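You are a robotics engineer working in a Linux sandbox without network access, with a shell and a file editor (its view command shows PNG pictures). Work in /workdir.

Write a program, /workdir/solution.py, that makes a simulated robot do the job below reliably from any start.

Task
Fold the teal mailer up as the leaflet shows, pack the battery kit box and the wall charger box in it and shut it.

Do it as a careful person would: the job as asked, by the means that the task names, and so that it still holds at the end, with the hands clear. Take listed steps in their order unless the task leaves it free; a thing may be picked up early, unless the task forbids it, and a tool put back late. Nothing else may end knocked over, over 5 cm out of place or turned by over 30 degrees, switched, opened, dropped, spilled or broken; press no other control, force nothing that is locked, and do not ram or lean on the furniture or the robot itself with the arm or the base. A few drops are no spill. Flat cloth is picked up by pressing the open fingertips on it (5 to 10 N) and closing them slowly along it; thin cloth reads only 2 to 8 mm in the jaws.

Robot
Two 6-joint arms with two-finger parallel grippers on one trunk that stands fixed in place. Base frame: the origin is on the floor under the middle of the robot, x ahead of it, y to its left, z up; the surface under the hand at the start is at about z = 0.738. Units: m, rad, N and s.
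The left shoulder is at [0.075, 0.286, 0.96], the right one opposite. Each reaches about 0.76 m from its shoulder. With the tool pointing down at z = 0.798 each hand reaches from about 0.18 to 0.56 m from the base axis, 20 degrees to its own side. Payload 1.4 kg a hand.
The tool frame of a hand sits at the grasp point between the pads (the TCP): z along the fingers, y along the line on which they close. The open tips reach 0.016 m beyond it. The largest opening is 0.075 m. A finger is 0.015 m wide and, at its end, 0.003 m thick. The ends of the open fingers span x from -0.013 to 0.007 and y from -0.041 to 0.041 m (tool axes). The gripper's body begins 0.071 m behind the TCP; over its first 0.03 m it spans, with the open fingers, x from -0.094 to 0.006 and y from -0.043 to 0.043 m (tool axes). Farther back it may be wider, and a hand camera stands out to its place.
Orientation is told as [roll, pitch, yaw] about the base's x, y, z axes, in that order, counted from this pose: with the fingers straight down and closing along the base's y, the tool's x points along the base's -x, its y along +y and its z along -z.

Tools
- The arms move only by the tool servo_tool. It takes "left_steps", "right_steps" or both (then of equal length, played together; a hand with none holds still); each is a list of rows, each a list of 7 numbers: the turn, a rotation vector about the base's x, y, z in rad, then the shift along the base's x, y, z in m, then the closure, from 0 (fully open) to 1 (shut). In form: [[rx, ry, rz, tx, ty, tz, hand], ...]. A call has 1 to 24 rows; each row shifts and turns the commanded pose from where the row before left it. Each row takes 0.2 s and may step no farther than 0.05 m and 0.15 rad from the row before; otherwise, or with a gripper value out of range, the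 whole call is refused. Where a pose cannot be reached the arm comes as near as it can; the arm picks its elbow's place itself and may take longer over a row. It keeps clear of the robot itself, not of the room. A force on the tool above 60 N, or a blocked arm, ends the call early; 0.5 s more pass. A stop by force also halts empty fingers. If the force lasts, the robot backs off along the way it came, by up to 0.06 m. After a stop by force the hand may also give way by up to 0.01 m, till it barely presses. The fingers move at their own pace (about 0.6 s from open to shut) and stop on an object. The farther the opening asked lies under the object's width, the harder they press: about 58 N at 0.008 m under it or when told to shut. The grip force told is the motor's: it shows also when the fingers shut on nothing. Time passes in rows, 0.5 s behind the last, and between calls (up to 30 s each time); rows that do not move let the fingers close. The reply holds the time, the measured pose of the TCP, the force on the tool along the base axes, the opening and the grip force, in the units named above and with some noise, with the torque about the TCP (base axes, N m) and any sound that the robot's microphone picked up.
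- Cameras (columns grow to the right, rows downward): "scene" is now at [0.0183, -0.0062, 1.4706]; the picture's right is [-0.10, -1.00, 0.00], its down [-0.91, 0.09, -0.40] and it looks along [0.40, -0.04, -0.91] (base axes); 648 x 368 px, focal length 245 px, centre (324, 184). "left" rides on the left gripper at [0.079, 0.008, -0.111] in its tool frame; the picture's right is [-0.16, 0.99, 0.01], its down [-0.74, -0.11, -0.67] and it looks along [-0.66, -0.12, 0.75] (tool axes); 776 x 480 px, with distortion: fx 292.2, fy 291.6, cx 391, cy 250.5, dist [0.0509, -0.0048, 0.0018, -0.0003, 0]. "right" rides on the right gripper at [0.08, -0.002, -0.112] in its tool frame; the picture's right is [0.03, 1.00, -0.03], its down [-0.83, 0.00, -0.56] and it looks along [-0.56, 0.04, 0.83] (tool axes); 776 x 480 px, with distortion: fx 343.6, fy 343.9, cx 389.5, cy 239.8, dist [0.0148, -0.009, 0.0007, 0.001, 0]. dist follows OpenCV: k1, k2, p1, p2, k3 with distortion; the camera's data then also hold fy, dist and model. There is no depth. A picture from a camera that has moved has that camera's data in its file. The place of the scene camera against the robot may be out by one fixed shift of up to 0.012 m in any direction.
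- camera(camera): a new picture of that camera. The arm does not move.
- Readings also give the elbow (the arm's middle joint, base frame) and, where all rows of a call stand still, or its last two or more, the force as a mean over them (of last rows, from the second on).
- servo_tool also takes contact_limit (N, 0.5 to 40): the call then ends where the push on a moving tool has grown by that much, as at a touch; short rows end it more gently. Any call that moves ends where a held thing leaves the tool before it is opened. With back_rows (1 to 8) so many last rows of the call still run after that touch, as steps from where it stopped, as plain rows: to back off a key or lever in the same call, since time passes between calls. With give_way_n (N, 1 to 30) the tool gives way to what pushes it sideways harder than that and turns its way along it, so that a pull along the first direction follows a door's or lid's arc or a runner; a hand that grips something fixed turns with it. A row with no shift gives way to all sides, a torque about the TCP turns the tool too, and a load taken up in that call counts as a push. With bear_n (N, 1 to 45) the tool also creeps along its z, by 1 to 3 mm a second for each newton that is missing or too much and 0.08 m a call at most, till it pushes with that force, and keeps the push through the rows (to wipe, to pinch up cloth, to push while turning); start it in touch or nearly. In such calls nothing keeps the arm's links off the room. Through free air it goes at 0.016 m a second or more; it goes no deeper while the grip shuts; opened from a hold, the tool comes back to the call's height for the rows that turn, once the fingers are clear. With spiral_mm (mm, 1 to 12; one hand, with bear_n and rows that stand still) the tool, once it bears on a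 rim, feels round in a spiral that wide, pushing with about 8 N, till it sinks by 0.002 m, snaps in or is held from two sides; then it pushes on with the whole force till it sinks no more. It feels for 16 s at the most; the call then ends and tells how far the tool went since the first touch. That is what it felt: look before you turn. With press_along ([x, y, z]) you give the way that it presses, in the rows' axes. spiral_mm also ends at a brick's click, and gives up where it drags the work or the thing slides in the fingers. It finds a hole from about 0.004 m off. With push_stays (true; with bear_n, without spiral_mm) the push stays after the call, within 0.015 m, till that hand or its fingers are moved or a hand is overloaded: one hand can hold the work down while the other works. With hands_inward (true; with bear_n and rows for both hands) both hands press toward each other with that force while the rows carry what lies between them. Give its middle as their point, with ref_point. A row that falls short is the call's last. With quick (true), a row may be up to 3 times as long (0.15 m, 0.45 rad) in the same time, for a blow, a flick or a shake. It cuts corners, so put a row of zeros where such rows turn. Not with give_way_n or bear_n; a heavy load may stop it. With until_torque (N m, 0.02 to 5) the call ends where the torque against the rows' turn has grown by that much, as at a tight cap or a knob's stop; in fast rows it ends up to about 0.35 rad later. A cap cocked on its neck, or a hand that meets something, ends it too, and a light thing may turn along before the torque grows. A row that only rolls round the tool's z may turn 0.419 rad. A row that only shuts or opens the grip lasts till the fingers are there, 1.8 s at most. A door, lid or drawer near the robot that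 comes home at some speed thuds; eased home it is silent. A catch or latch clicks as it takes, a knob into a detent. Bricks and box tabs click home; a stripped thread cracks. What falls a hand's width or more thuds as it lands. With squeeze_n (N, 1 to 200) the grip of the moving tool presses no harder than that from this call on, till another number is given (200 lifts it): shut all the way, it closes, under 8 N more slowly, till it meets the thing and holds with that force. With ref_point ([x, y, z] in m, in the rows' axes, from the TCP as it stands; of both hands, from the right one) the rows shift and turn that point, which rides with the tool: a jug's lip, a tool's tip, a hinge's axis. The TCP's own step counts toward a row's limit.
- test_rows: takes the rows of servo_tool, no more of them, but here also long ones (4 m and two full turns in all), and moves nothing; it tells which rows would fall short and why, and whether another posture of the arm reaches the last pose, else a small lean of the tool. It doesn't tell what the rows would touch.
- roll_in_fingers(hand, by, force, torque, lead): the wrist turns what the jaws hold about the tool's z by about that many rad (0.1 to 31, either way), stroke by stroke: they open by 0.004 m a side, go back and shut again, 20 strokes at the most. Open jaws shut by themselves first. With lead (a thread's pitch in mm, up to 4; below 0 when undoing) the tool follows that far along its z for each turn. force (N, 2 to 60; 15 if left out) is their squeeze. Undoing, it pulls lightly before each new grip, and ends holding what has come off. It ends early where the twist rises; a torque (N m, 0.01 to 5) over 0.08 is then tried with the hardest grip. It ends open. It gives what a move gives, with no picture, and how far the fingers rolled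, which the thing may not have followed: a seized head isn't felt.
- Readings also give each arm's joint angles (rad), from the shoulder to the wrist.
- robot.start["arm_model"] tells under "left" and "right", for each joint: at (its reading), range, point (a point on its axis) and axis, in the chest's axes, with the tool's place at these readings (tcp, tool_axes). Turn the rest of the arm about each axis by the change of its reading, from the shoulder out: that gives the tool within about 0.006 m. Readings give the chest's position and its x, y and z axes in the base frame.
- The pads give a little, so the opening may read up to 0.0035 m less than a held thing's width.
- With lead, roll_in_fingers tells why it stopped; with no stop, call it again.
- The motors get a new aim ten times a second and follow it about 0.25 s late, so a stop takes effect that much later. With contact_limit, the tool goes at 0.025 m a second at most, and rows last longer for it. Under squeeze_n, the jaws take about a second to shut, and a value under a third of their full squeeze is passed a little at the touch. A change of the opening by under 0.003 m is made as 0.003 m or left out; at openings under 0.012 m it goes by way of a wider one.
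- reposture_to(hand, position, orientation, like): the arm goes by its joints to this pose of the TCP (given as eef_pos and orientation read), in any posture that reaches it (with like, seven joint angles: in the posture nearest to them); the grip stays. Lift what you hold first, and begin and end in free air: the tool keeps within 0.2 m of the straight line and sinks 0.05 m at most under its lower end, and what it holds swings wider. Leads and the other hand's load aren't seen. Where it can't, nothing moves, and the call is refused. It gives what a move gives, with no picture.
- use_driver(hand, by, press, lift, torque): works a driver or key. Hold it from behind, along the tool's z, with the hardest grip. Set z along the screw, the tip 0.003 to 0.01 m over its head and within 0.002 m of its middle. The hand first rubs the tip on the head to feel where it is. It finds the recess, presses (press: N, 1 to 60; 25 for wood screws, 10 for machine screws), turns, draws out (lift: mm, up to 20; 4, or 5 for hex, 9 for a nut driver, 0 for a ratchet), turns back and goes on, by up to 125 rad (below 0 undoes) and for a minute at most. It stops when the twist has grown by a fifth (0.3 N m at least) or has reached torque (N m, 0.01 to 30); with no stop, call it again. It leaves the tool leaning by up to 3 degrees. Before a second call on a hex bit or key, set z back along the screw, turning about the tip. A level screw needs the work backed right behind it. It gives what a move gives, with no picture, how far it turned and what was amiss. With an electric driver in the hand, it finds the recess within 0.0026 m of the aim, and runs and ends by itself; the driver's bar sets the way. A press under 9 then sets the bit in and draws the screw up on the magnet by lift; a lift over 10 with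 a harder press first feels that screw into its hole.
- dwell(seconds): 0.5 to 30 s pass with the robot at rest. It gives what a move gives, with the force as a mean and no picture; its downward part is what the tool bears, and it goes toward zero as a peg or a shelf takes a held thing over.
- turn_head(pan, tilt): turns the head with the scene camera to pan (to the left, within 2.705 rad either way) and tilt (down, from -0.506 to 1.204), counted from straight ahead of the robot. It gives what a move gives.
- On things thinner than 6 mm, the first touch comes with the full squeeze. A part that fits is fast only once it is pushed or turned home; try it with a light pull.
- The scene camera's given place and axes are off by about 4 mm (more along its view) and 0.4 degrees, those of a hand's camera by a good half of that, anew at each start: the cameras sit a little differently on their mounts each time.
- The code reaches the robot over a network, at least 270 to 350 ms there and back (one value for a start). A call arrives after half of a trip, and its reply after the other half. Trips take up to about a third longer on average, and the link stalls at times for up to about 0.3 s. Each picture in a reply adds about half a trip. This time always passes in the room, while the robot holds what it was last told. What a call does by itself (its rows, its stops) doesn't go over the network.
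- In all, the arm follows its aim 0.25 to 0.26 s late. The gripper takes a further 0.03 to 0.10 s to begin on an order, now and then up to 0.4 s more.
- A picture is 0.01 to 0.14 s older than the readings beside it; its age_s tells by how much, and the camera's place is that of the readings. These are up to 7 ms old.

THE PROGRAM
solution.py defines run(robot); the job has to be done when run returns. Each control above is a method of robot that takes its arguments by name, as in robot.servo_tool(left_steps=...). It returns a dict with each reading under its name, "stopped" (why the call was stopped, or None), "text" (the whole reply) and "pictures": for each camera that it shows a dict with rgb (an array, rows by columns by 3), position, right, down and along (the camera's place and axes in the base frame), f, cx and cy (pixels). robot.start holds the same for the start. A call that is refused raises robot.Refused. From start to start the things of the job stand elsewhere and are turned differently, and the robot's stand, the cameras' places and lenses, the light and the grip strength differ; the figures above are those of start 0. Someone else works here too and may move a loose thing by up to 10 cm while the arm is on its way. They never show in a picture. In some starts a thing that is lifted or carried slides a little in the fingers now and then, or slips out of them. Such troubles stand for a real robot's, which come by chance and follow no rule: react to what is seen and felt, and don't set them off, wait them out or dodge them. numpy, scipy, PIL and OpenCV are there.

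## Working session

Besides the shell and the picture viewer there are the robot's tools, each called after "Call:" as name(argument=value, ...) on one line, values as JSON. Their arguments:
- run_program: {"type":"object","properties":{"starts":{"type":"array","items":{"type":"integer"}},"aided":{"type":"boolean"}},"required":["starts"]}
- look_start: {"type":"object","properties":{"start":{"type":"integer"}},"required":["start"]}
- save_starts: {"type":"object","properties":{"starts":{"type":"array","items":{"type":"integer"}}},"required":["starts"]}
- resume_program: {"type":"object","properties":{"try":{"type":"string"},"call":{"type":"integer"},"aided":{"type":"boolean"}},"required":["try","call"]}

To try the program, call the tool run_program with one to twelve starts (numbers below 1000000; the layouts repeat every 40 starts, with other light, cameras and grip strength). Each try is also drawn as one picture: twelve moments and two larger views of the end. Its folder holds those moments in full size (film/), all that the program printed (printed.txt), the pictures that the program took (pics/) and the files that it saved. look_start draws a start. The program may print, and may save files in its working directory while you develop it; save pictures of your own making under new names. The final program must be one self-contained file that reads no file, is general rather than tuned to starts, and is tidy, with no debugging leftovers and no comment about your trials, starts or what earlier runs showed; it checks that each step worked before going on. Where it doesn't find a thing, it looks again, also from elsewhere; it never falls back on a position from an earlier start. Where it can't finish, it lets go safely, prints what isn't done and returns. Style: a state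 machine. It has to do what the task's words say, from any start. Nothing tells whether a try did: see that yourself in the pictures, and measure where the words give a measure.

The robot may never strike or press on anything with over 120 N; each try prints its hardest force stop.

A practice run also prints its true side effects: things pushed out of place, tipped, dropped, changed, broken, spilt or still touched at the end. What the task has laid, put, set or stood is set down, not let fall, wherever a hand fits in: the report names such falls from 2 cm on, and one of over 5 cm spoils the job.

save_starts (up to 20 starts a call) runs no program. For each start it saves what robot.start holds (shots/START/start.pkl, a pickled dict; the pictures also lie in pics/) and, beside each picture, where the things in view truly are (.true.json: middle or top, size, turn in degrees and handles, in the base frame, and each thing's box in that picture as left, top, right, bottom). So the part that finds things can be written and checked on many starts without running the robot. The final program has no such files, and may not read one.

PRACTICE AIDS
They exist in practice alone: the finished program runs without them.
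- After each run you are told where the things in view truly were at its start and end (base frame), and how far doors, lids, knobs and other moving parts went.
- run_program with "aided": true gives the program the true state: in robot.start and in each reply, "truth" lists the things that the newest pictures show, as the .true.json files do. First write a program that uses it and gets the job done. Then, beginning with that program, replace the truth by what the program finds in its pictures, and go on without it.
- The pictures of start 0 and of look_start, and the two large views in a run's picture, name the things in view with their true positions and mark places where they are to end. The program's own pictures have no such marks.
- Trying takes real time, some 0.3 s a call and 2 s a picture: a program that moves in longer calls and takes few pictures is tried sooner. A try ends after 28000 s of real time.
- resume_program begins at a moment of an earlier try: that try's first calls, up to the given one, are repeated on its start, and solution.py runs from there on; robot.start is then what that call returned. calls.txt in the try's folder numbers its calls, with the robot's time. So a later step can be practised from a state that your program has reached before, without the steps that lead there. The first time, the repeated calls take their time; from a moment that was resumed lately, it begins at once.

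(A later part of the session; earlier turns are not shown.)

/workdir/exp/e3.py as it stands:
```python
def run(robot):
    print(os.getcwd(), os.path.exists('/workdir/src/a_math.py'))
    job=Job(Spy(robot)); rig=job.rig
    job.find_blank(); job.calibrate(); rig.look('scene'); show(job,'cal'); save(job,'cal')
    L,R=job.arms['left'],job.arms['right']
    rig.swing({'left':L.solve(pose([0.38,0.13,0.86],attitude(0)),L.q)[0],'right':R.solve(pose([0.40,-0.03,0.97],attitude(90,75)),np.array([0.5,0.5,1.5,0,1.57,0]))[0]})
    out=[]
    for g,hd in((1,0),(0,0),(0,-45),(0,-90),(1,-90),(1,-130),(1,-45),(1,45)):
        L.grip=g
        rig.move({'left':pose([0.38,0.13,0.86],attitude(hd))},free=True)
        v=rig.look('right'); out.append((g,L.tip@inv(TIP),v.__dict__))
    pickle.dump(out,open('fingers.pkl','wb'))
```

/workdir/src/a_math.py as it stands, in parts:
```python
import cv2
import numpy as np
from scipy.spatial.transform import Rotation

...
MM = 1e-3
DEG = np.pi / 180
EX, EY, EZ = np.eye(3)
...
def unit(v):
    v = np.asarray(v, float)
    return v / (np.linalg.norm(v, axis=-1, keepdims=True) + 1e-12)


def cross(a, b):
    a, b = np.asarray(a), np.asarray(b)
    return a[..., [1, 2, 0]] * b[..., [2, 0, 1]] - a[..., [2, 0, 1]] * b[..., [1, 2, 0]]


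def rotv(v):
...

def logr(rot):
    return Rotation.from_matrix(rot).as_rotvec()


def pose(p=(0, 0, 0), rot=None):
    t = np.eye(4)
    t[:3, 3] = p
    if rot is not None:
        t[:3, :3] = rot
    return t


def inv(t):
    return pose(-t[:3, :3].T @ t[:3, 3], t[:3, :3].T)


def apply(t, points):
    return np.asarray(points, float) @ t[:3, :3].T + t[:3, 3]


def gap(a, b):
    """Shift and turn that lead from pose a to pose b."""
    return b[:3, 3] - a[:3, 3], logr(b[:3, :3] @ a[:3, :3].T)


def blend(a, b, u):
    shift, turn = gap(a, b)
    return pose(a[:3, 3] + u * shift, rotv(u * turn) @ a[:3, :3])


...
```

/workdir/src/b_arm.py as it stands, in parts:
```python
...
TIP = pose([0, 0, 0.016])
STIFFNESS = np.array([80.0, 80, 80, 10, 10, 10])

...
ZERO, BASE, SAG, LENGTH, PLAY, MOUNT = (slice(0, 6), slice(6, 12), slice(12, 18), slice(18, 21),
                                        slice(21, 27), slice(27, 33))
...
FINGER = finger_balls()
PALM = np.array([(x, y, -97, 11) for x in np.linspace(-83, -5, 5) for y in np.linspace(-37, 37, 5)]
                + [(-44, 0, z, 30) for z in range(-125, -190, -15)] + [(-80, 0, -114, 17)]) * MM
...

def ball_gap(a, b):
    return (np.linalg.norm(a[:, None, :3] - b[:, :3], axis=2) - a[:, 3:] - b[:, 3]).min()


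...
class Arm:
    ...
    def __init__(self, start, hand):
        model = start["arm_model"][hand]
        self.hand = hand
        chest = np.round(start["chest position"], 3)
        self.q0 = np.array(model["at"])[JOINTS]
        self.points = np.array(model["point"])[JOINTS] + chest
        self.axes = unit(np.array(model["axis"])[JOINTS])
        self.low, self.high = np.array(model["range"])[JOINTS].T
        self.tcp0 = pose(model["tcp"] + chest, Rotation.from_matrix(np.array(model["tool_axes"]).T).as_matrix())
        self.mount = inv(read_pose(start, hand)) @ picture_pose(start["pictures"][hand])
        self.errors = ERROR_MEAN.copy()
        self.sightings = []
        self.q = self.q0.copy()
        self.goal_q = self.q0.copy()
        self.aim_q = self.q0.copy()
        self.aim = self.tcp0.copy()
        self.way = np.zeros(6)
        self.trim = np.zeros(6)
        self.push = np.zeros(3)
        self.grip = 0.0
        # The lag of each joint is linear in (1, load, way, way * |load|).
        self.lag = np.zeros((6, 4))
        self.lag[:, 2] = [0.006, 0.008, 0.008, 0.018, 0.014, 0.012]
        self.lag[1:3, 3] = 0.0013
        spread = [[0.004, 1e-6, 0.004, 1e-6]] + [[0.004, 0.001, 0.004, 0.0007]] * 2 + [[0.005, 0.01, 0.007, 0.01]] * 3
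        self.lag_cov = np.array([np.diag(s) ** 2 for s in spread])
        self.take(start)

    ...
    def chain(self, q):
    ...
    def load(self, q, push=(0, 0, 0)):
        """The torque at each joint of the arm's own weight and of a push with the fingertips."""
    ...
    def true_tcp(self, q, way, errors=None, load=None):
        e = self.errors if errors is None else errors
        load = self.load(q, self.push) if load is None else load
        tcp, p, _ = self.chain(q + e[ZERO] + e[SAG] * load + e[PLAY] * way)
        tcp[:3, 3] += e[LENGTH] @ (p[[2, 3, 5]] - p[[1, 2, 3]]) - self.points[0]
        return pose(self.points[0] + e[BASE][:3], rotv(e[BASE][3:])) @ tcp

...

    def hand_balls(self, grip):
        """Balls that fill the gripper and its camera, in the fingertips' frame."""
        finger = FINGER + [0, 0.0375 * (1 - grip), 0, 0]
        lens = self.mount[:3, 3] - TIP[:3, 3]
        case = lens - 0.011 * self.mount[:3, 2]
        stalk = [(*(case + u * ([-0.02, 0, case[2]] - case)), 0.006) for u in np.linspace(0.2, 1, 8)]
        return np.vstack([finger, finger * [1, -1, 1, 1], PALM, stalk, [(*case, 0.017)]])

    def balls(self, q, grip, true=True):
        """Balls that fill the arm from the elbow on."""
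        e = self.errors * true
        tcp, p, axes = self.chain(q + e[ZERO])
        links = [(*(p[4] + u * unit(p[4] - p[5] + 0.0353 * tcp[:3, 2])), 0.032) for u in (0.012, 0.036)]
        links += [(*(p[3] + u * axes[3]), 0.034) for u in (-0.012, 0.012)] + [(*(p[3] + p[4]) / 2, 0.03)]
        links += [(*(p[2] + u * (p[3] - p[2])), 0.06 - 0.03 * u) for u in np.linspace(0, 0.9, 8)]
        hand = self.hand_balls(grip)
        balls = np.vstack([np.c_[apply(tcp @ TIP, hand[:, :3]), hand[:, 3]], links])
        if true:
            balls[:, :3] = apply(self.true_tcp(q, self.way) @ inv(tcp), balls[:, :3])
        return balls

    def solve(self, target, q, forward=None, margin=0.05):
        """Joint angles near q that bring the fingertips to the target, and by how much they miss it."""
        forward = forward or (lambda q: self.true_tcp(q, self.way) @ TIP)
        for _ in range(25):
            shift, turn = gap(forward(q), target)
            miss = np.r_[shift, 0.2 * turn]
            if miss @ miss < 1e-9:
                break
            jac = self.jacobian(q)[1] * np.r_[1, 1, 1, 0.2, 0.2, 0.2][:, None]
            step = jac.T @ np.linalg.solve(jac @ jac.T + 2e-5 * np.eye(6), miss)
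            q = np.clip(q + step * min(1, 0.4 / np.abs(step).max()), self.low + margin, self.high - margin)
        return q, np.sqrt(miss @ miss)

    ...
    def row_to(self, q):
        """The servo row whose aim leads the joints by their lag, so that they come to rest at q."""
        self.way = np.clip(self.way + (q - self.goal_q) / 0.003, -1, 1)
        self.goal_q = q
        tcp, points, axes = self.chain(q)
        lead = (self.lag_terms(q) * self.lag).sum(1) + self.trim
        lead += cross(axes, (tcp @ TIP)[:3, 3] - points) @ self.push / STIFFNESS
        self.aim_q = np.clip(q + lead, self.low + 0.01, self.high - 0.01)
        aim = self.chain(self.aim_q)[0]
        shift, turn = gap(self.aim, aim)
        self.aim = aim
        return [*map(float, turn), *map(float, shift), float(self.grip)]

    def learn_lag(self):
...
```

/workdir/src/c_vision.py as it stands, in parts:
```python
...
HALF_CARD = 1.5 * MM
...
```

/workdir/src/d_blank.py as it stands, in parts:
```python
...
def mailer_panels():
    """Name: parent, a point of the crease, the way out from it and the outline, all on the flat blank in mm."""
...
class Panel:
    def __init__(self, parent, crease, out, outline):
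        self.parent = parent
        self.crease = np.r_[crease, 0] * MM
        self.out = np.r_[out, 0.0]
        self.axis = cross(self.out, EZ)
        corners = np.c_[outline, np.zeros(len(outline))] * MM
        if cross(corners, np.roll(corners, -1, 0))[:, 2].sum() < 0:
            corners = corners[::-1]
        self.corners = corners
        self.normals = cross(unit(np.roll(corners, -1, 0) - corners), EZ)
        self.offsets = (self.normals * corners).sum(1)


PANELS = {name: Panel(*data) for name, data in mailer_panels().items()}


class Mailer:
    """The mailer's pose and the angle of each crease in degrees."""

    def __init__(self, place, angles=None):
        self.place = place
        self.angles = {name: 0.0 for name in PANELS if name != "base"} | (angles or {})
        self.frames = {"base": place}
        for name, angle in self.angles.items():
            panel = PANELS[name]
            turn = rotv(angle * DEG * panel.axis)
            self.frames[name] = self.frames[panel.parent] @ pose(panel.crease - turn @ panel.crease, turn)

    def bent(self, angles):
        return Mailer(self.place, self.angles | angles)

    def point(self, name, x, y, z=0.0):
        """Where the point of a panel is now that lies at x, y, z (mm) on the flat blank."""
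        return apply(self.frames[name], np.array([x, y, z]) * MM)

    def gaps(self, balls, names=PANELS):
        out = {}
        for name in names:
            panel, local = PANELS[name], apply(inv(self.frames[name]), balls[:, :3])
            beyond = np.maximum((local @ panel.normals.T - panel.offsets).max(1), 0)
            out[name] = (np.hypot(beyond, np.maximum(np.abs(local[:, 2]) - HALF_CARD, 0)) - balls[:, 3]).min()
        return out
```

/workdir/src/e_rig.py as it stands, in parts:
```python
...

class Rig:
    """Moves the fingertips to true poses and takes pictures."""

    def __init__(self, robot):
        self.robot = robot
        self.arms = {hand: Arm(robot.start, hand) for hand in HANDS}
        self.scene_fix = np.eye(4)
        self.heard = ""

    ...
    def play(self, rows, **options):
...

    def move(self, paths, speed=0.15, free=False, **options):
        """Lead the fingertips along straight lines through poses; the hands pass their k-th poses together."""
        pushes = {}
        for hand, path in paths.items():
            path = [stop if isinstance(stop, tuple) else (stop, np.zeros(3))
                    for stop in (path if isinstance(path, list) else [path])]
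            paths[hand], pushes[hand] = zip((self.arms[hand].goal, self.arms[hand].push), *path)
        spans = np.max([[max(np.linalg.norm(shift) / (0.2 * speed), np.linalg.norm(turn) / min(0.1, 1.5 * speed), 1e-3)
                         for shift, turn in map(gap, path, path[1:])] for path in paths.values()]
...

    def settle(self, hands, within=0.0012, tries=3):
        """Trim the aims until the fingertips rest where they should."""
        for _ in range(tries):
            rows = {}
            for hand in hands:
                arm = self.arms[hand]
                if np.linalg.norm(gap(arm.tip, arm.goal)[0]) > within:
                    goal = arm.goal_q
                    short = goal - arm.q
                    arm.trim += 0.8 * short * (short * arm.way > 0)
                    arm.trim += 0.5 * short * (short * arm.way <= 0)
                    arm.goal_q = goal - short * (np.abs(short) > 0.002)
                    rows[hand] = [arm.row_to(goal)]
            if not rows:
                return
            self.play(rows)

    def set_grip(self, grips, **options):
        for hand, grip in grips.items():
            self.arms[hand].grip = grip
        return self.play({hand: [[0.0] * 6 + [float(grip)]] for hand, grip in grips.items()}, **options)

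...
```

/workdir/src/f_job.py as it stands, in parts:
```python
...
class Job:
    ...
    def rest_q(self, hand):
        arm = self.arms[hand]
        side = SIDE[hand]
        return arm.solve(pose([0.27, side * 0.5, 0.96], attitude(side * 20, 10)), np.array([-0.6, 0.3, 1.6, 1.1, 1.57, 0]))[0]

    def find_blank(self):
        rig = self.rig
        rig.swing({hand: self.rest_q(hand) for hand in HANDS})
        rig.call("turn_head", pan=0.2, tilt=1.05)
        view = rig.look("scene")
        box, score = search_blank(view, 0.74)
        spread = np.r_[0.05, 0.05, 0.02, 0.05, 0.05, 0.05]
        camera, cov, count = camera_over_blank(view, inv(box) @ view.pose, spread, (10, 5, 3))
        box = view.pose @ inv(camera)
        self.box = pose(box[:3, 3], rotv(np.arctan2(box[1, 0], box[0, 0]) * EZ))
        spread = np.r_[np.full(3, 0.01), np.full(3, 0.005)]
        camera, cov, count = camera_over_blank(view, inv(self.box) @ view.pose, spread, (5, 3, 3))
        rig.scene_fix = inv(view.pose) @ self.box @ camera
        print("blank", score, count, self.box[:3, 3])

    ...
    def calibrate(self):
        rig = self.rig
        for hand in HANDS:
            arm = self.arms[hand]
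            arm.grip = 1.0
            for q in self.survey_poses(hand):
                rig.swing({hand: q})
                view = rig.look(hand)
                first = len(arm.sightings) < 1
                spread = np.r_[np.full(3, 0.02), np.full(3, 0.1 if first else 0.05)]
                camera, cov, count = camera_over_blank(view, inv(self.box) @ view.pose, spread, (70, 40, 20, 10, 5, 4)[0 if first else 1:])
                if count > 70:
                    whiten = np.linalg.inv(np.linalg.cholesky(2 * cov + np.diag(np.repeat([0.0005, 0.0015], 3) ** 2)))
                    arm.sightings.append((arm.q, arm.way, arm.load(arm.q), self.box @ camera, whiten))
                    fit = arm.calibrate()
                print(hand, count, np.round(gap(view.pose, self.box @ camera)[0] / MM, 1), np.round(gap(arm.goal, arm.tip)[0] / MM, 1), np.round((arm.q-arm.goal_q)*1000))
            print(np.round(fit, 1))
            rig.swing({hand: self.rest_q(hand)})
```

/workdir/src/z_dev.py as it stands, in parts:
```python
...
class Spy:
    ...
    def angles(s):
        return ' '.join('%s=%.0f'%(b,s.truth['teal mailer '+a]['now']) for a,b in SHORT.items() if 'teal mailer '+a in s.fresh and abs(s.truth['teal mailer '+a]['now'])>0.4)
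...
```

```bash
cd /workdir && cat exp/e10.py; echo -----; cat exp/e11.py; echo ----; cat dry.py; echo ----; cat lib.py; cat mont.py
```

```text
def run(robot):
    job=load(robot,'/workdir/runs/011_start35/ck_cal.pkl'); rig=job.rig; p=lambda *a:P(job,*a); f=lambda *a:F(job,*a)
    L,R=job.arms['left'],job.arms['right']; S=rig.robot
    rig.look('scene')
    ang=lambda n='front wall':S.truth.get('teal mailer '+n,{}).get('now',0)
    H=p(-95,10,1,0,5,-15); w=30
    q=lambda y,z,r=10:p(-95,y,z,0,5,r)@pose([0,w/2*MM,0])
    R.grip=1-(w+14)/75
    goto(job,left=p(-95,10,40,0,5,-15),right=q(-163,40))
    rig.move({'left':[H,(H,f(0,0,-16))],'right':[q(-163,-1),(q(-163,-1),f(0,0,-1))]},0.05)
    rig.set_grip({'right':1-(w+6)/75})
    rig.move({'right':[(q(-163,-1),f(0,8,-5))],'left':(H,f(0,-4,-16))},0.05)
    rig.set_grip({'right':1-w/75}); show(job,'in')
    arc=lambda a,r,n=0,t=0:(q(-104.9-r*np.cos(a*DEG),r*np.sin(a*DEG)-1),f(0,n*np.cos(a*DEG)+t*np.sin(a*DEG),-n*np.sin(a*DEG)+t*np.cos(a*DEG)))
    rig.move({'right':[arc(b,58,8,min(2,b/10)) for b in (10,20,30,40,50)]},0.05); show(job,'up',['right'])
    rig.move({'right':[arc(35,59,5),arc(25,60,2),arc(25,75)],'left':[(H,f(0,0,-12))]*3},0.05); show(job,'rel',[])
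    w=75; save(job,'ear')
    q=lambda x,y,z,r=-35,w=w,t=10:p(x,y,z,90,t,r)@pose([0,-w/2*MM,0])
    rig.move({'right':[p(-95,-165,40,0,5,10),p(-130,-160,50,45,10)],'left':[H,p(-95,10,30,0,5,-15)]},0.1)
    L.grip=0.0;R.grip=1-w/75;H=p(50,45,1,-90,35)
    goto(job,left=p(50,45,30,-90,35),right=q(-150,-145,30))
    rig.move({'left':[H,(H,f(0,0,-18))],'right':[q(-145,-150,6),q(-130,-150,6)]},0.05); show(job,'under')
    rig.move({'right':[(q(-130,-125,4),f(3,0,0)),(q(-130,-90,4),f(4,1,1)),(q(-130,-50,4),f(4,1,1))]},0.04); show(job,'slid',['right'])
    rig.look('right');rig.look('scene')
    arc=lambda a,r,n=0,t=0:(q(-66.4-r*np.cos(a*DEG),-50,r*np.sin(a*DEG)-1,np.interp(a,[30,80],[-35,-20])),f(n*np.cos(a*DEG)+t*np.sin(a*DEG),0,-n*np.sin(a*DEG)+t*np.cos(a*DEG)))
    for a in ((15,62,5,4),(30,60,4,6),(55,58,0,6),(85,55,0,6)):
        rig.move({'right':arc(*a)},0.05); show(job,'arc',['right'])
    rig.move({'right':[arc(60,55),arc(35,55),arc(35,80)]},0.05); print('set',ang())
    save(job,'a')
    if ang()<10 and S.truth: return
    rig.set_grip({'right':1})
    c=lambda a,r=55:q(-66.4-r*np.cos(a*DEG)-3*np.sin(a*DEG),-50,r*np.sin(a*DEG)-3*np.cos(a*DEG),np.interp(a,[40,120],[-15,0]),0,30)
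    rig.move({'right':[c(35,70),c(35)]},0.1)
    for a in (120,150,178):
        rig.move({'right':[(c(b),f(5*np.sin(b*DEG),0,5*np.cos(b*DEG))) for b in np.linspace(45,a,8)]},0.08); o='bend %s %s'%(ang(),R.force)
        rig.move({'right':[c(b) for b in np.linspace(a,35,8)]},0.08); print(o,ang(),S.box())
    save(job,'b')
    rig.look('scene')
-----
def run(robot):
    job=load(robot,'/workdir/runs/028_start35/ck_a.pkl'); rig=job.rig; p=lambda *a:P(job,*a); f=lambda *a:F(job,*a)
    L,R=job.arms['left'],job.arms['right']; S=rig.robot
    rig.look('scene')
    job.box=pose(job.box[:3,3]+[0.002,0.008,0],rotv(-3*DEG*EZ)@job.box[:3,:3])
    ang=lambda n='front wall':S.truth.get('teal mailer '+n,{}).get('now',0)
    w=75
    q=lambda x,y,z,r=-35,w=w,t=15:p(x,y,z,90,t,r)@pose([0,-w/2*MM,0])
    arc=lambda a,r,n=0,t=0:(q(-66.4-r*np.cos(a*DEG),-50,r*np.sin(a*DEG)-1,np.interp(a,[30,80],[-35,-20])),f(n*np.cos(a*DEG)+t*np.sin(a*DEG),0,-n*np.sin(a*DEG)+t*np.cos(a*DEG)))
    rig.move({'right':[q(-145,-50,15),q(-125,-50,15)]},0.08)
    for a in ((35,60,1,5),(55,58,0,6),(85,55,0,6)):
        rig.move({'right':arc(*a)},0.05); show(job,'arc',['right'])
    rig.move({'right':[arc(60,55),arc(35,55),arc(30,85)]},0.05); print('set',ang())
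    rig.set_grip({'right':1})
    c=lambda a,r=55:q(-66.4-r*np.cos(a*DEG)-3*np.sin(a*DEG),-50,r*np.sin(a*DEG)-3*np.cos(a*DEG),np.interp(a,[40,120],[-20,0]),0,30)
    rig.move({'right':[c(35,85),c(28,75),c(35)]},0.1)
    a0=45
    for a in (100,120,140,160,178):
        rig.move({'right':[(c(b,42),f(4*np.sin(b*DEG),0,4*np.cos(b*DEG))) for b in np.linspace(a0,a,4)]},0.08); show(job,'bend',['right']); a0=a
    rig.move({'right':(c(178,42),f(0,0,-22))},0.08); show(job,'press',['right'])
    rig.look('scene')
    rig.move({'right':[c(b,42) for b in np.linspace(a,35,8)]},0.08); show(job,'rel',[])
    save(job,'b')
    rig.look('scene')
----
import sys,io,contextlib
exec(compile(open('solution.py').read(),'solution.py','exec'))
os.chdir('tmp')
class Fake:
    class Refused(Exception): pass
    def __init__(s): s.job=None; s.start=pickle.load(open('/workdir/shots/0/start.pkl','rb')); s.t=0; s.n=0; s.warn={}
    def reply(s):
        r=dict(stopped=None,text='time_s',pictures={})
        for h,a in s.job.arms.items():
            T=a.chain(a.goal_q)[0];r[h+'_eef_pos']=T[:3,3];r[h+'_orientation']=Rotation.from_matrix(T[:3,:3]@TOOL_DOWN).as_euler('xyz')
            r[h+'_joint angles']=np.insert(a.goal_q,2,0);r[h+'_force']=r[h+'_moment']=[0,0,0];r[h+'_width']=0.075*(1-a.grip)
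        return r
    def servo_tool(s,**k):
        for h in HANDS:
            for row in k.get(h+'_steps',[]):
                if np.linalg.norm(row[:3])>0.15 or np.linalg.norm(row[3:6])>0.05: print('!! REFUSED',s.job.rig.robot.n,np.linalg.norm(row[:3]),file=sys.stderr)
        s.t+=0.9+0.2*len(k.get('left_steps',k.get('right_steps')))
        if s.warn: print('!!',s.job.rig.robot.n,s.warn,file=sys.stderr); s.warn={}
        return s.reply()
    def dwell(s,**k): return s.reply()
    turn_head=dwell
    def camera(s,camera):
        p=dict(s.start['pictures'][camera])
        if camera!='scene':
            a=s.job.arms[camera];T=a.chain(a.q)[0]@a.mount;p.update(position=T[:3,3],right=T[:3,0],down=T[:3,1],along=T[:3,2])
        return dict(text='taken',stopped=None,pictures={camera:p})
fk=Fake();_play=Rig.play;_row=Arm.row_to;Q={h:[] for h in HANDS}
def row(a,q,*x): Q[a.hand].append((q,a.grip));return _row(a,q,*x)
def play(rig,rows,**o):
    for i in range(max(1,*map(len,Q.values()))):
        B={h:a.balls(*(Q[h][i] if i<len(Q[h]) else (a.goal_q,a.grip))) for h,a in rig.arms.items()}
        c={'arms':ball_gap(*B.values())-0.005}
        for h in HANDS: c[h+' deck']=deck_gap(B[h])-0.017;c[h+' table']=(B[h][:,2]-B[h][:,3]).min()-fk.job.box[2,3]+0.009
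        for k,v in c.items():
            if v<0: fk.warn[k]=min(fk.warn.get(k,0),round(v*1000))
    for h in HANDS: Q[h].clear()
    return _play(rig,rows,**o)
Arm.row_to=row;Rig.play=play
out=io.StringIO()
try:
    with contextlib.redirect_stdout(out): run(fk)
finally:
    print('\n'.join([l for l in out.getvalue().split('\n') if 'miss' in l][:8]));print('dry time',round(fk.t),'calls',fk.job.rig.robot.n)
----
import glob
for _f in sorted(glob.glob('/workdir/src/[a-z]_*.py')): exec(compile(open(_f).read(),_f,'exec'))
from mont import mont
import sys,cv2,numpy as np
def mont(files,out,cols=2,scale=1.0,label=True):
    ims=[]
    for f in files:
        im=cv2.imread(f) if isinstance(f,str) else f
        if scale!=1: im=cv2.resize(im,None,fx=scale,fy=scale,interpolation=cv2.INTER_AREA if scale<1 else cv2.INTER_CUBIC)
        if label and isinstance(f,str): cv2.putText(im,'/'.join(f.split('/')[-3:])[-40:],(3,12),0,0.4,(0,255,255),1)
        ims.append(im)
    h=max(i.shape[0] for i in ims);w=max(i.shape[1] for i in ims)
    rows=(len(ims)+cols-1)//cols
    M=np.zeros((rows*h,cols*w,3),np.uint8)
    for k,im in enumerate(ims):
        M[k//cols*h:k//cols*h+im.shape[0],k%cols*w:k%cols*w+im.shape[1]]=im
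    cv2.imwrite(out,M)
if __name__=='__main__':
    mont(sys.argv[4:],sys.argv[1],int(sys.argv[2]),float(sys.argv[3]))
```

View /workdir/start0/pics/000_scene.png

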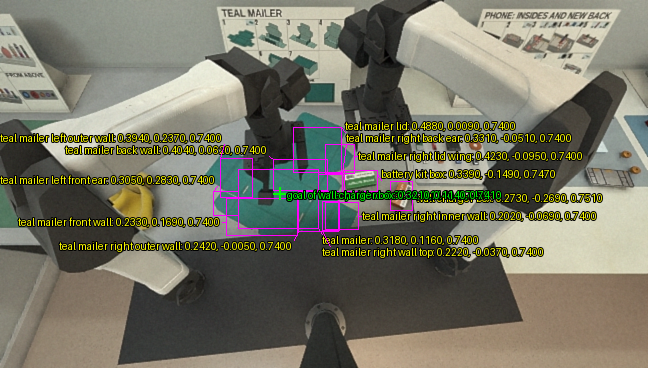

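```bash
cd /workdir && ls runs/031_start35 runs/031_start35/film tmp | head -80; cat shots/35/pics/*scene*.true.json | head -c 5000
```

```text
runs/031_start35:
calls.txt
film
film.png
pics
printed.txt
solution.py

runs/031_start35/film:
00_95s.png
01_98s.png
02_106s.png
03_113s.png
04_120s.png
05_123s.png
06_132s.png
07_143s.png
08_151s.png
09_177s.png
10_212s.png
11_212s.png

tmp:
cal.pkl
ck_a.pkl
ck_b.pkl
ck_ear.pkl
m.png
m2.png
{"time_s": 0.0, "things": [{"name": "teal mailer", "centre": [0.415, 0.032, 0.749], "size": [0.216, 0.133, 0.003], "yaw": -93.0, "tilt": 0, "foot_top_z": [0.747, 0.75], "box": [235, 193, 306, 245]}, {"name": "battery kit box", "centre": [0.621, -0.221, 0.756], "size": [0.099, 0.05, 0.017], "yaw": -160.0, "tilt": 0, "foot_top_z": [0.747, 0.764], "box": [307, 141, 332, 163]}, {"name": "teal mailer inside", "top": [0.419, 0.032, 0.75], "size": [0.172, 0.106], "yaw": -93.0}, {"name": "wall charger box", "centre": [0.401, -0.259, 0.761], "size": [0.086, 0.048, 0.027], "yaw": 163.0, "tilt": 0, "foot_top_z": [0.747, 0.774], "box": [343, 180, 360, 206]}, {"name": "teal mailer right inner wall", "centre": [0.403, -0.186, 0.749], "handles": [[0.402, -0.212, 0.749]], "moves": "turns", "axis": [-1.0, 0.06, 0.0], "pivot": [0.405, -0.152, 0.749], "now": 0.0, "shut_open": [90.0, 0.0], "box": [317, 184, 346, 219]}, {"name": "teal mailer right wall top", "centre": [0.405, -0.148, 0.749], "moves": "turns", "axis": [-1.0, 0.06, 0.0], "pivot": [0.405, -0.145, 0.749], "now": 0.0, "shut_open": [90.0, 0.0], "box": [315, 188, 327, 220]}, {"name": "teal mailer right front ear", "centre": [0.308, -0.097, 0.749], "handles": [[0.311, -0.122, 0.749]], "moves": "turns", "axis": [-1.0, 0.06, 0.0], "pivot": [0.308, -0.067, 0.749], "now": -0.0, "shut_open": [90.0, 0.0], "box":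 [305, 222, 328, 245]}, {"name": "teal mailer right outer wall", "centre": [0.407, -0.111, 0.749], "moves": "turns", "axis": [-1.0, 0.06, 0.0], "pivot": [0.409, -0.076, 0.749], "now": 0.0, "shut_open": [90.0, 0.0], "box": [296, 188, 326, 226]}, {"name": "yellow cloth", "centre": [0.463, 0.563, 0.766], "corners": [[0.547, 0.576, 0.753], [0.409, 0.672, 0.77], [0.359, 0.497, 0.756], [0.513, 0.501, 0.784]], "top_z": 0.803, "own_corners": [[0.547, 0.576, 0.753], [0.496, 0.514, 0.75], [0.377, 0.542, 0.748], [0.424, 0.676, 0.75]], "lies_open": 0.29, "box": [55, 232, 121, 296]}, {"name": "teal mailer left inner wall", "centre": [0.428, 0.25, 0.749], "handles": [[0.429, 0.276, 0.749]], "moves": "turns", "axis": [1.0, -0.06, 0.0], "pivot": [0.426, 0.216, 0.749], "now": 0.0, "shut_open": [90.0, 0.0], "box": [191, 216, 215, 257]}, {"name": "camera module", "centre": [0.485, -0.385, 0.765], "size": [0.013, 0.013, 0.007], "yaw": -106.0, "tilt": 0, "foot_top_z": [0.762, 0.769]}, {"name": "teal mailer left wall top", "centre": [0.426, 0.213, 0.749], "moves": "turns", "axis": [1.0, -0.06, 0.0], "pivot": [0.425, 0.209, 0.749], "now": 0.0, "shut_open": [90.0, 0.0], "box": [213, 216, 217, 252]}, {"name": "teal mailer left front ear", "centre": [0.324, 0.173, 0.749], "handles": [[0.329, 0.197, 0.749]], "moves": "turns", "axis": [1.0, -0.06, 0.0], "pivot": [0.32, 0.143, 0.749], "now": -0.0, "shut_open": [90.0, 0.0], "box": [221, 246, 243, 269]}, {"name": "teal mailer right back ear", "centre": [0.507, -0.108, 0.749], "handles": [[0.502, -0.132, 0.749]], "moves": "turns", "axis": [-1.0, 0.06, 0.0], "pivot": [0.511, -0.078, 0.749], "now": 0.0, "shut_open": [90.0, 0.0], "box": [291, 176, 312, 193]}, {"name": "camera module", "centre": [0.472, -0.432, 0.765], "size": [0.013, 0.013, 0.007], "yaw":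 -106.0, "tilt": 0, "foot_top_z": [0.762, 0.769]}, {"name": "teal mailer left outer wall", "centre": [0.424, 0.175, 0.749], "moves": "turns", "axis": [1.0, -0.06, 0.0], "pivot": [0.422, 0.14, 0.749], "now": 0.0, "shut_open": [90.0, 0.0], "box": [214, 209, 240, 253]}]}
```

```bash
cd /workdir && ls runs; ls runs/0{01,02,03}*/pics | head -50; python3 top.py 2>&1 | tail -3; cat top.py
```

```text
002_start1
004_start2
005_start25
005_start4
006_start25
007_start25
008_start25
009_start25
010_start25
011_start35
012_start11
013_start35
014_start35
015_start35
016_start35
017_start35
018_start35
019_start35
020_start35
021_start35
022_start35
023_start35
024_start35
025_start35
026_start35
027_start35
028_start35
029_start35
030_start35
031_start35
runs/002_start1/pics:
000_left.json
000_left.png
000_right.json
000_right.png
000_scene.json
000_scene.png
    return _nx.concatenate(arrs, 0, dtype=dtype, casting=casting)
           ~~~~~~~~~~~~~~~^^^^^^^^^^^^^^^^^^^^^^^^^^^^^^^^^^^^^^^
ValueError: need at least one array to concatenate
from lib import *
import sys,json,glob
ims=[]
for s in map(int,sys.argv[1:]):
    st=pickle.load(open(f'shots/{s}/start.pkl','rb')); v=View('scene',st['pictures']['scene'])
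    c=0.004; xs=np.arange(0.95,0.0,-c); ys=np.arange(0.75,-0.6,-c)
    g=np.stack([*np.meshgrid(xs,ys,indexing='ij'),np.full((len(xs),len(ys)),0.74)],-1)
    im=sample(v.rgb,v.project(g))[...,::-1].copy()
    px=lambda p:(int((0.75-p[1])/c),int((0.95-p[0])/c))
    for p in outline_points()[0]: cv2.circle(im,px(p+[0.37,0.06,0]),0,(0,0,255),-1)
    cv2.line(im,px((0.15,0.45)),px((0.15,-0.45)),(255,0,0))
    cv2.putText(im,str(s),(3,15),0,0.5,(0,255,255),1); ims.append(im)
cv2.imwrite('tmp/m.png',np.vstack([np.hstack(ims[i:i+5]) for i in range(0,len(ims),5)]))ls: cannot access 'runs/001*/pics': No such file or directory
ls: cannot access 'runs/003*/pics': No such file or directory
```

View /workdir/runs/030_start35/film.png

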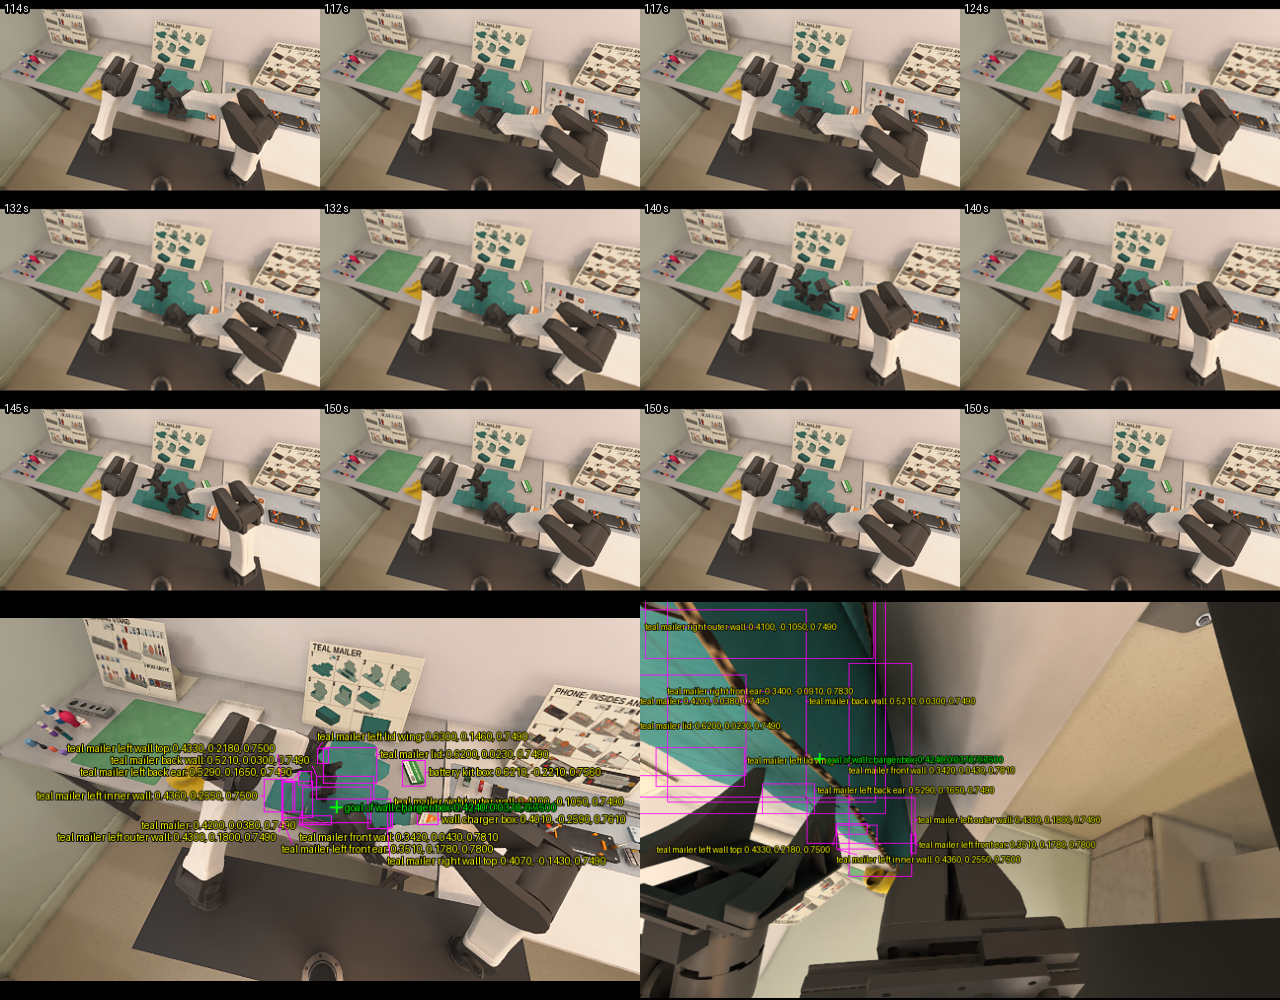

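```bash
cd /workdir && mkdir -p old && cp -r src old/src_v1 && mv src/kin.py src/vis0.py t?.py old/ && python3 - <<'E'
import re
s=open('src/a_math.py').read()
s=s.replace("import cv2\nimport numpy as np\n","from dataclasses import dataclass, replace\nfrom functools import lru_cache\n\nimport cv2\nimport numpy as np\nfrom scipy.spatial.distance import cdist\n")
s=s.replace('''def logr(rot):
    return Rotation.from_matrix(rot).as_rotvec()
''','''def logr(rot):
    axis = np.array([rot[2, 1] - rot[1, 2], rot[0, 2] - rot[2, 0], rot[1, 0] - rot[0, 1]]) / 2
    sine, cosine = np.sqrt(axis @ axis), (rot.trace() - 1) / 2
    if cosine < -0.9:
        return Rotation.from_matrix(rot).as_rotvec()
    return axis * (np.arctan2(sine, cosine) / sine if sine > 1e-9 else 1.0)
''')
open('src/a_math.py','w').write(s)

s=open('src/b_arm.py').read()
s=s.replace("(np.linalg.norm(a[:, None, :3] - b[:, :3], axis=2) - a[:, 3:] - b[:, 3]).min()","(cdist(a[:, :3], b[:, :3]) - a[:, 3:] - b[:, 3]).min()")
s=s.replace('''        finger = FINGER + [0, 0.0375 * (1 - grip), 0, 0]
        lens = self.mount[:3, 3] - TIP[:3, 3]
        case = lens - 0.011 * self.mount[:3, 2]
        stalk = [(*(case + u * ([-0.02, 0, case[2]] - case)), 0.006) for u in np.linspace(0.2, 1, 8)]
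        return np.vstack([finger, finger * [1, -1, 1, 1], PALM, stalk, [(*case, 0.017)]])
''','''        finger = FINGER + [0, opening / 2 * MM, 0, 0]
        case = self.mount[:3, 3] - TIP[:3, 3] - 0.011 * self.mount[:3, 2]
        stalk = np.linspace([*case, 0.006], [-0.02, 0, case[2], 0.006], 9)
        return np.vstack([finger, finger * [1, -1, 1, 1], PALM, stalk, [(*case, 0.017)]])
''').replace("def hand_balls(self, grip)","def hand_balls(self, opening)")
a=s.index("    def balls(self, q, grip"); b=s.index("    def solve(self")
s=s[:a]+'''    def balls(self, q, opening):
        """Balls that fill the arm from the elbow on."""
        tcp, p, axes = self.chain(q + self.errors[ZERO])
        wrist = unit(p[4] - p[5] + 0.0353 * tcp[:3, 2])
        links = [(*(p[4] + u * wrist), 0.032) for u in (0.012, 0.036)]
        links += [(*(p[3] + u * axes[3]), 0.034) for u in (-0.012, 0.012)] + [(*(p[3] + p[4]) / 2, 0.03)]
        links = np.vstack([links, np.linspace([*p[2], 0.06], [*p[3], 0.03], 9)[:-1]])
        true = self.true_tcp(q, self.way)
        return np.vstack([carry(true @ TIP, self.hand_balls(opening)), carry(true @ inv(tcp), links)])

'''+s[b:]
s=s.replace("def ball_gap(a, b):","def carry(t, balls):\n    return np.c_[apply(t, balls[:, :3]), balls[:, 3]]\n\n\ndef ball_gap(a, b):")
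s=s.replace("self.grip = 0.0","self.opening = WIDE").replace("float(self.grip)]","float(np.clip(1 - self.opening / WIDE, 0, 1))]")
s=s.replace("STIFFNESS =","WIDE = 75.0\nSTIFFNESS =")
s=s.replace('''            if miss @ miss < 1e-9:
                break
''','''            if miss @ miss < 1e-9 or miss @ miss > 0.98 * last:
                break
            last = miss @ miss
''').replace("        for _ in range(25):","        last = np.inf\n        for _ in range(25):")
open('src/b_arm.py','w').write(s)

s=open('src/d_blank.py').read()
a=s.index("        self.normals = cross(unit")
s=s[:a]+'''        self.normals = cross(unit(np.roll(corners, -1, 0) - corners), EZ)
        self.sides = np.resize(np.c_[self.normals[:, :2], -(self.normals * corners).sum(1)], (12, 3))


PANELS = {name: Panel(*data) for name, data in mailer_panels().items()}
NAMES = list(PANELS)
SIDES = np.array([panel.sides for panel in PANELS.values()])


class Mailer:
    """The pose of the mailer's base and the angle of each crease in degrees."""

    def __init__(self, place, angles=None):
        self.place = place
        self.angles = dict.fromkeys(NAMES[1:], 0.0) | (angles or {})
        self.frames = {"base": place}
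        for name, angle in self.angles.items():
            panel = PANELS[name]
            turn = rotv(angle * DEG * panel.axis)
            self.frames[name] = self.frames[panel.parent] @ pose(panel.crease - turn @ panel.crease, turn)
        self.stack = np.array(list(self.frames.values()))
        self.heading = np.arctan2(-place[0, 1], place[1, 1])
        self.level = rotv(self.heading * EZ)

    def bent(self, angles, fixed="base"):
        """The mailer with these creases at new angles, while one panel stays where it is."""
        new = Mailer(self.place, self.angles | angles)
        if fixed == "base":
            return new
        return Mailer(self.frames[fixed] @ inv(new.frames[fixed]) @ self.place, new.angles)

    def point(self, name, x, y, z=0.0):
        """Where the point of a panel is now that lies at x, y, z (mm) on the flat blank."""
        return apply(self.frames[name], np.array([x, y, z]) * MM)

    def vector(self, name, x, y, z):
        return self.frames[name][:3, :3] @ [x, y, z]

    def locate(self, points):
        """For each panel and point: how far it lies beyond the outline, and how high over the middle of the card."""
        local = (points - self.stack[:, None, :3, 3]) @ self.stack[:, :3, :3]
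        beyond = (SIDES[..., :2] @ local[..., :2].transpose(0, 2, 1) + SIDES[..., 2:]).max(1)
        return np.maximum(beyond, 0), local[..., 2]

    def gaps(self, balls):
        beyond, height = self.locate(balls[:, :3])
        return np.hypot(beyond, np.maximum(np.abs(height) - HALF_CARD, 0)) - balls[:, 3]
'''
open('src/d_blank.py','w').write(s)

s=open('src/e_rig.py').read()
a=s.index("    def move(self"); b=s.index("    def settle(")
s=s[:a]+'''    def move(self, paths, **options):
        """Lead the fingertips along straight lines through stops; the hands pass their k-th stops together."""
        arms = {hand: self.arms[hand] for hand in paths}
        last = {hand: Stop(arm.goal, arm.opening, arm.push) for hand, arm in arms.items()}
        rows = {hand: [] for hand in paths}
        for stops in zip(*paths.values()):
            stops = dict(zip(paths, stops))
            count = max(stops[hand].rows_from(last[hand]) for hand in paths)
            for hand, arm in arms.items():
                a, b = last[hand], stops[hand]
                for u in np.arange(1, count + 1) / count:
                    arm.push = (1 - u) * np.asarray(a.force) + u * np.asarray(b.force)
                    arm.opening = (1 - u) * a.opening + u * b.opening
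                    q, miss = arm.solve(blend(a.pose, b.pose, u), arm.goal_q)
                    if miss > 0.004:
                        print("miss", hand, miss, q)
                    rows[hand].append(arm.row_to(q))
                rows[hand] += [arm.row_to(arm.goal_q)] * max(stop.pause for stop in stops.values())
            last = stops
        return self.play(rows, **options)

'''+s[b:]
a=s.index("    def set_grip(")
s=s[:a]+'''    def open_to(self, openings, **options):
        for hand, opening in openings.items():
            self.arms[hand].opening = opening
        return self.play({hand: [[0.0] * 6 + [float(1 - opening / WIDE)]] for hand, opening in openings.items()},
                         **options)

    def swing(self, routes):
        """Go by the joints through these lists of joint angles, all hands in the same time."""
        ways, lengths = {}, {}
        for hand, route in routes.items():
            arm = self.arms[hand]
            knots = [arm.goal_q, *route]
            ways[hand] = np.vstack([knots[0]] + [np.linspace(a, b, 9)[1:] for a, b in zip(knots, knots[1:])])
            poses = [arm.chain(q)[0] for q in ways[hand]]
            lengths[hand] = np.cumsum([0] + [max(np.linalg.norm(shift) / 0.04, np.linalg.norm(turn) / 0.13, 1e-6)
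                                             for shift, turn in map(gap, poses, poses[1:])])
        sizes = np.r_[0.3, np.ones(int(max(length[-1] for length in lengths.values()))), 0.5, 0.2, 0.06]
        rows = {}
        for hand, length in lengths.items():
            arm, rows[hand] = self.arms[hand], []
            for u in np.cumsum(sizes) / sizes.sum() * length[-1]:
                arm.trim *= 0.7
                rows[hand].append(arm.row_to(np.array([np.interp(u, length, joint) for joint in ways[hand].T])))
        self.play(rows)
        for hand in routes:
            self.arms[hand].learn_lag()
'''
s=s.replace('class Rig:','''@dataclass
class Stop:
    """A pose of the fingertips on a path, the opening (mm) and push (N) there, and what the mailer does then."""
    pose: np.ndarray
    opening: float = 0.0
    force: tuple = (0.0, 0.0, 0.0)
    mailer: Mailer = None
    touch: tuple = ()
    speed: float = 0.08
    pause: int = 0

    def shifted(self, by, **changes):
        return replace(self, pose=pose(by) @ self.pose, **changes)

    def rows_from(self, last):
        shift, turn = gap(last.pose, self.pose)
        return 1 + int(max(np.linalg.norm(shift) / (0.2 * self.speed), np.linalg.norm(turn) / min(0.1, 1.5 * self.speed),
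                           np.linalg.norm(np.subtract(self.force, last.force)) / 4))


class Rig:''')
open('src/e_rig.py','w').write(s)
s=open('src/f_job.py').read()
s=s.replace("{hand: self.rest_q(hand) for","{hand: [self.rest_q(hand)] for").replace("swing({hand: q})","swing({hand: [q]})").replace("swing({hand: self.rest_q(hand)})","swing({hand: [self.rest_q(hand)]})").replace("arm.grip = 1.0","arm.opening = 0.0")
open('src/m_job.py','w').write(s)
E
rm src/f_job.py
python3 - <<'E'
from lib import *
job=load(None,'runs/011_start35/ck_cal.pkl'); a=job.arms['right']
np.set_printoptions(precision=3)
print(a.low,a.high,a.q,a.points,a.axes,job.box)
import timeit
m=Mailer(job.box);b=a.balls(a.q,0);print(len(b))
for n,f in dict(balls=lambda:a.balls(a.q,0),gaps=lambda:m.gaps(b),bg=lambda:ball_gap(b,b),M=lambda:m.bent({'front':3}),ik=lambda:a.solve(pose([0.02,0.02,0])@a.tip,a.q),ch=lambda:a.chain(a.q),tt=lambda:a.tip).items(): print(n,timeit.timeit(f,number=100)*10,'ms')
E
```

```text
[-2.583 -1.536  0.035 -1.536  0.035 -2.059] [3.019 2.059 3.054 1.536 3.107 2.059] [-0.728  0.076  1.724  1.189  1.529 -0.383] [[ 0.06  -0.3    0.919]
 [ 0.079 -0.295  0.96 ]
 [ 0.124 -0.285  1.22 ]
 [ 0.368 -0.226  1.24 ]
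 [ 0.407 -0.217  1.166]
 [ 0.368 -0.226  1.131]] [[ 0.     0.     1.   ]
 [-0.233  0.972  0.   ]
 [-0.233  0.972  0.   ]
 [-0.233  0.972  0.   ]
 [-0.972 -0.233  0.   ]
 [-0.003  0.009 -1.   ]] [[ 0.999  0.05   0.     0.411]
 [-0.05   0.999  0.     0.028]
 [ 0.     0.     1.     0.747]
 [ 0.     0.     0.     1.   ]]
248
balls 0.38949247999880754 ms
gaps 0.22736114000508678 ms
bg 0.32756209000581293 ms
M 0.1312370999949053 ms
ik 1.2113498099915887 ms
ch 0.08922232999793778 ms
tt 0.2266766400043707 ms
```

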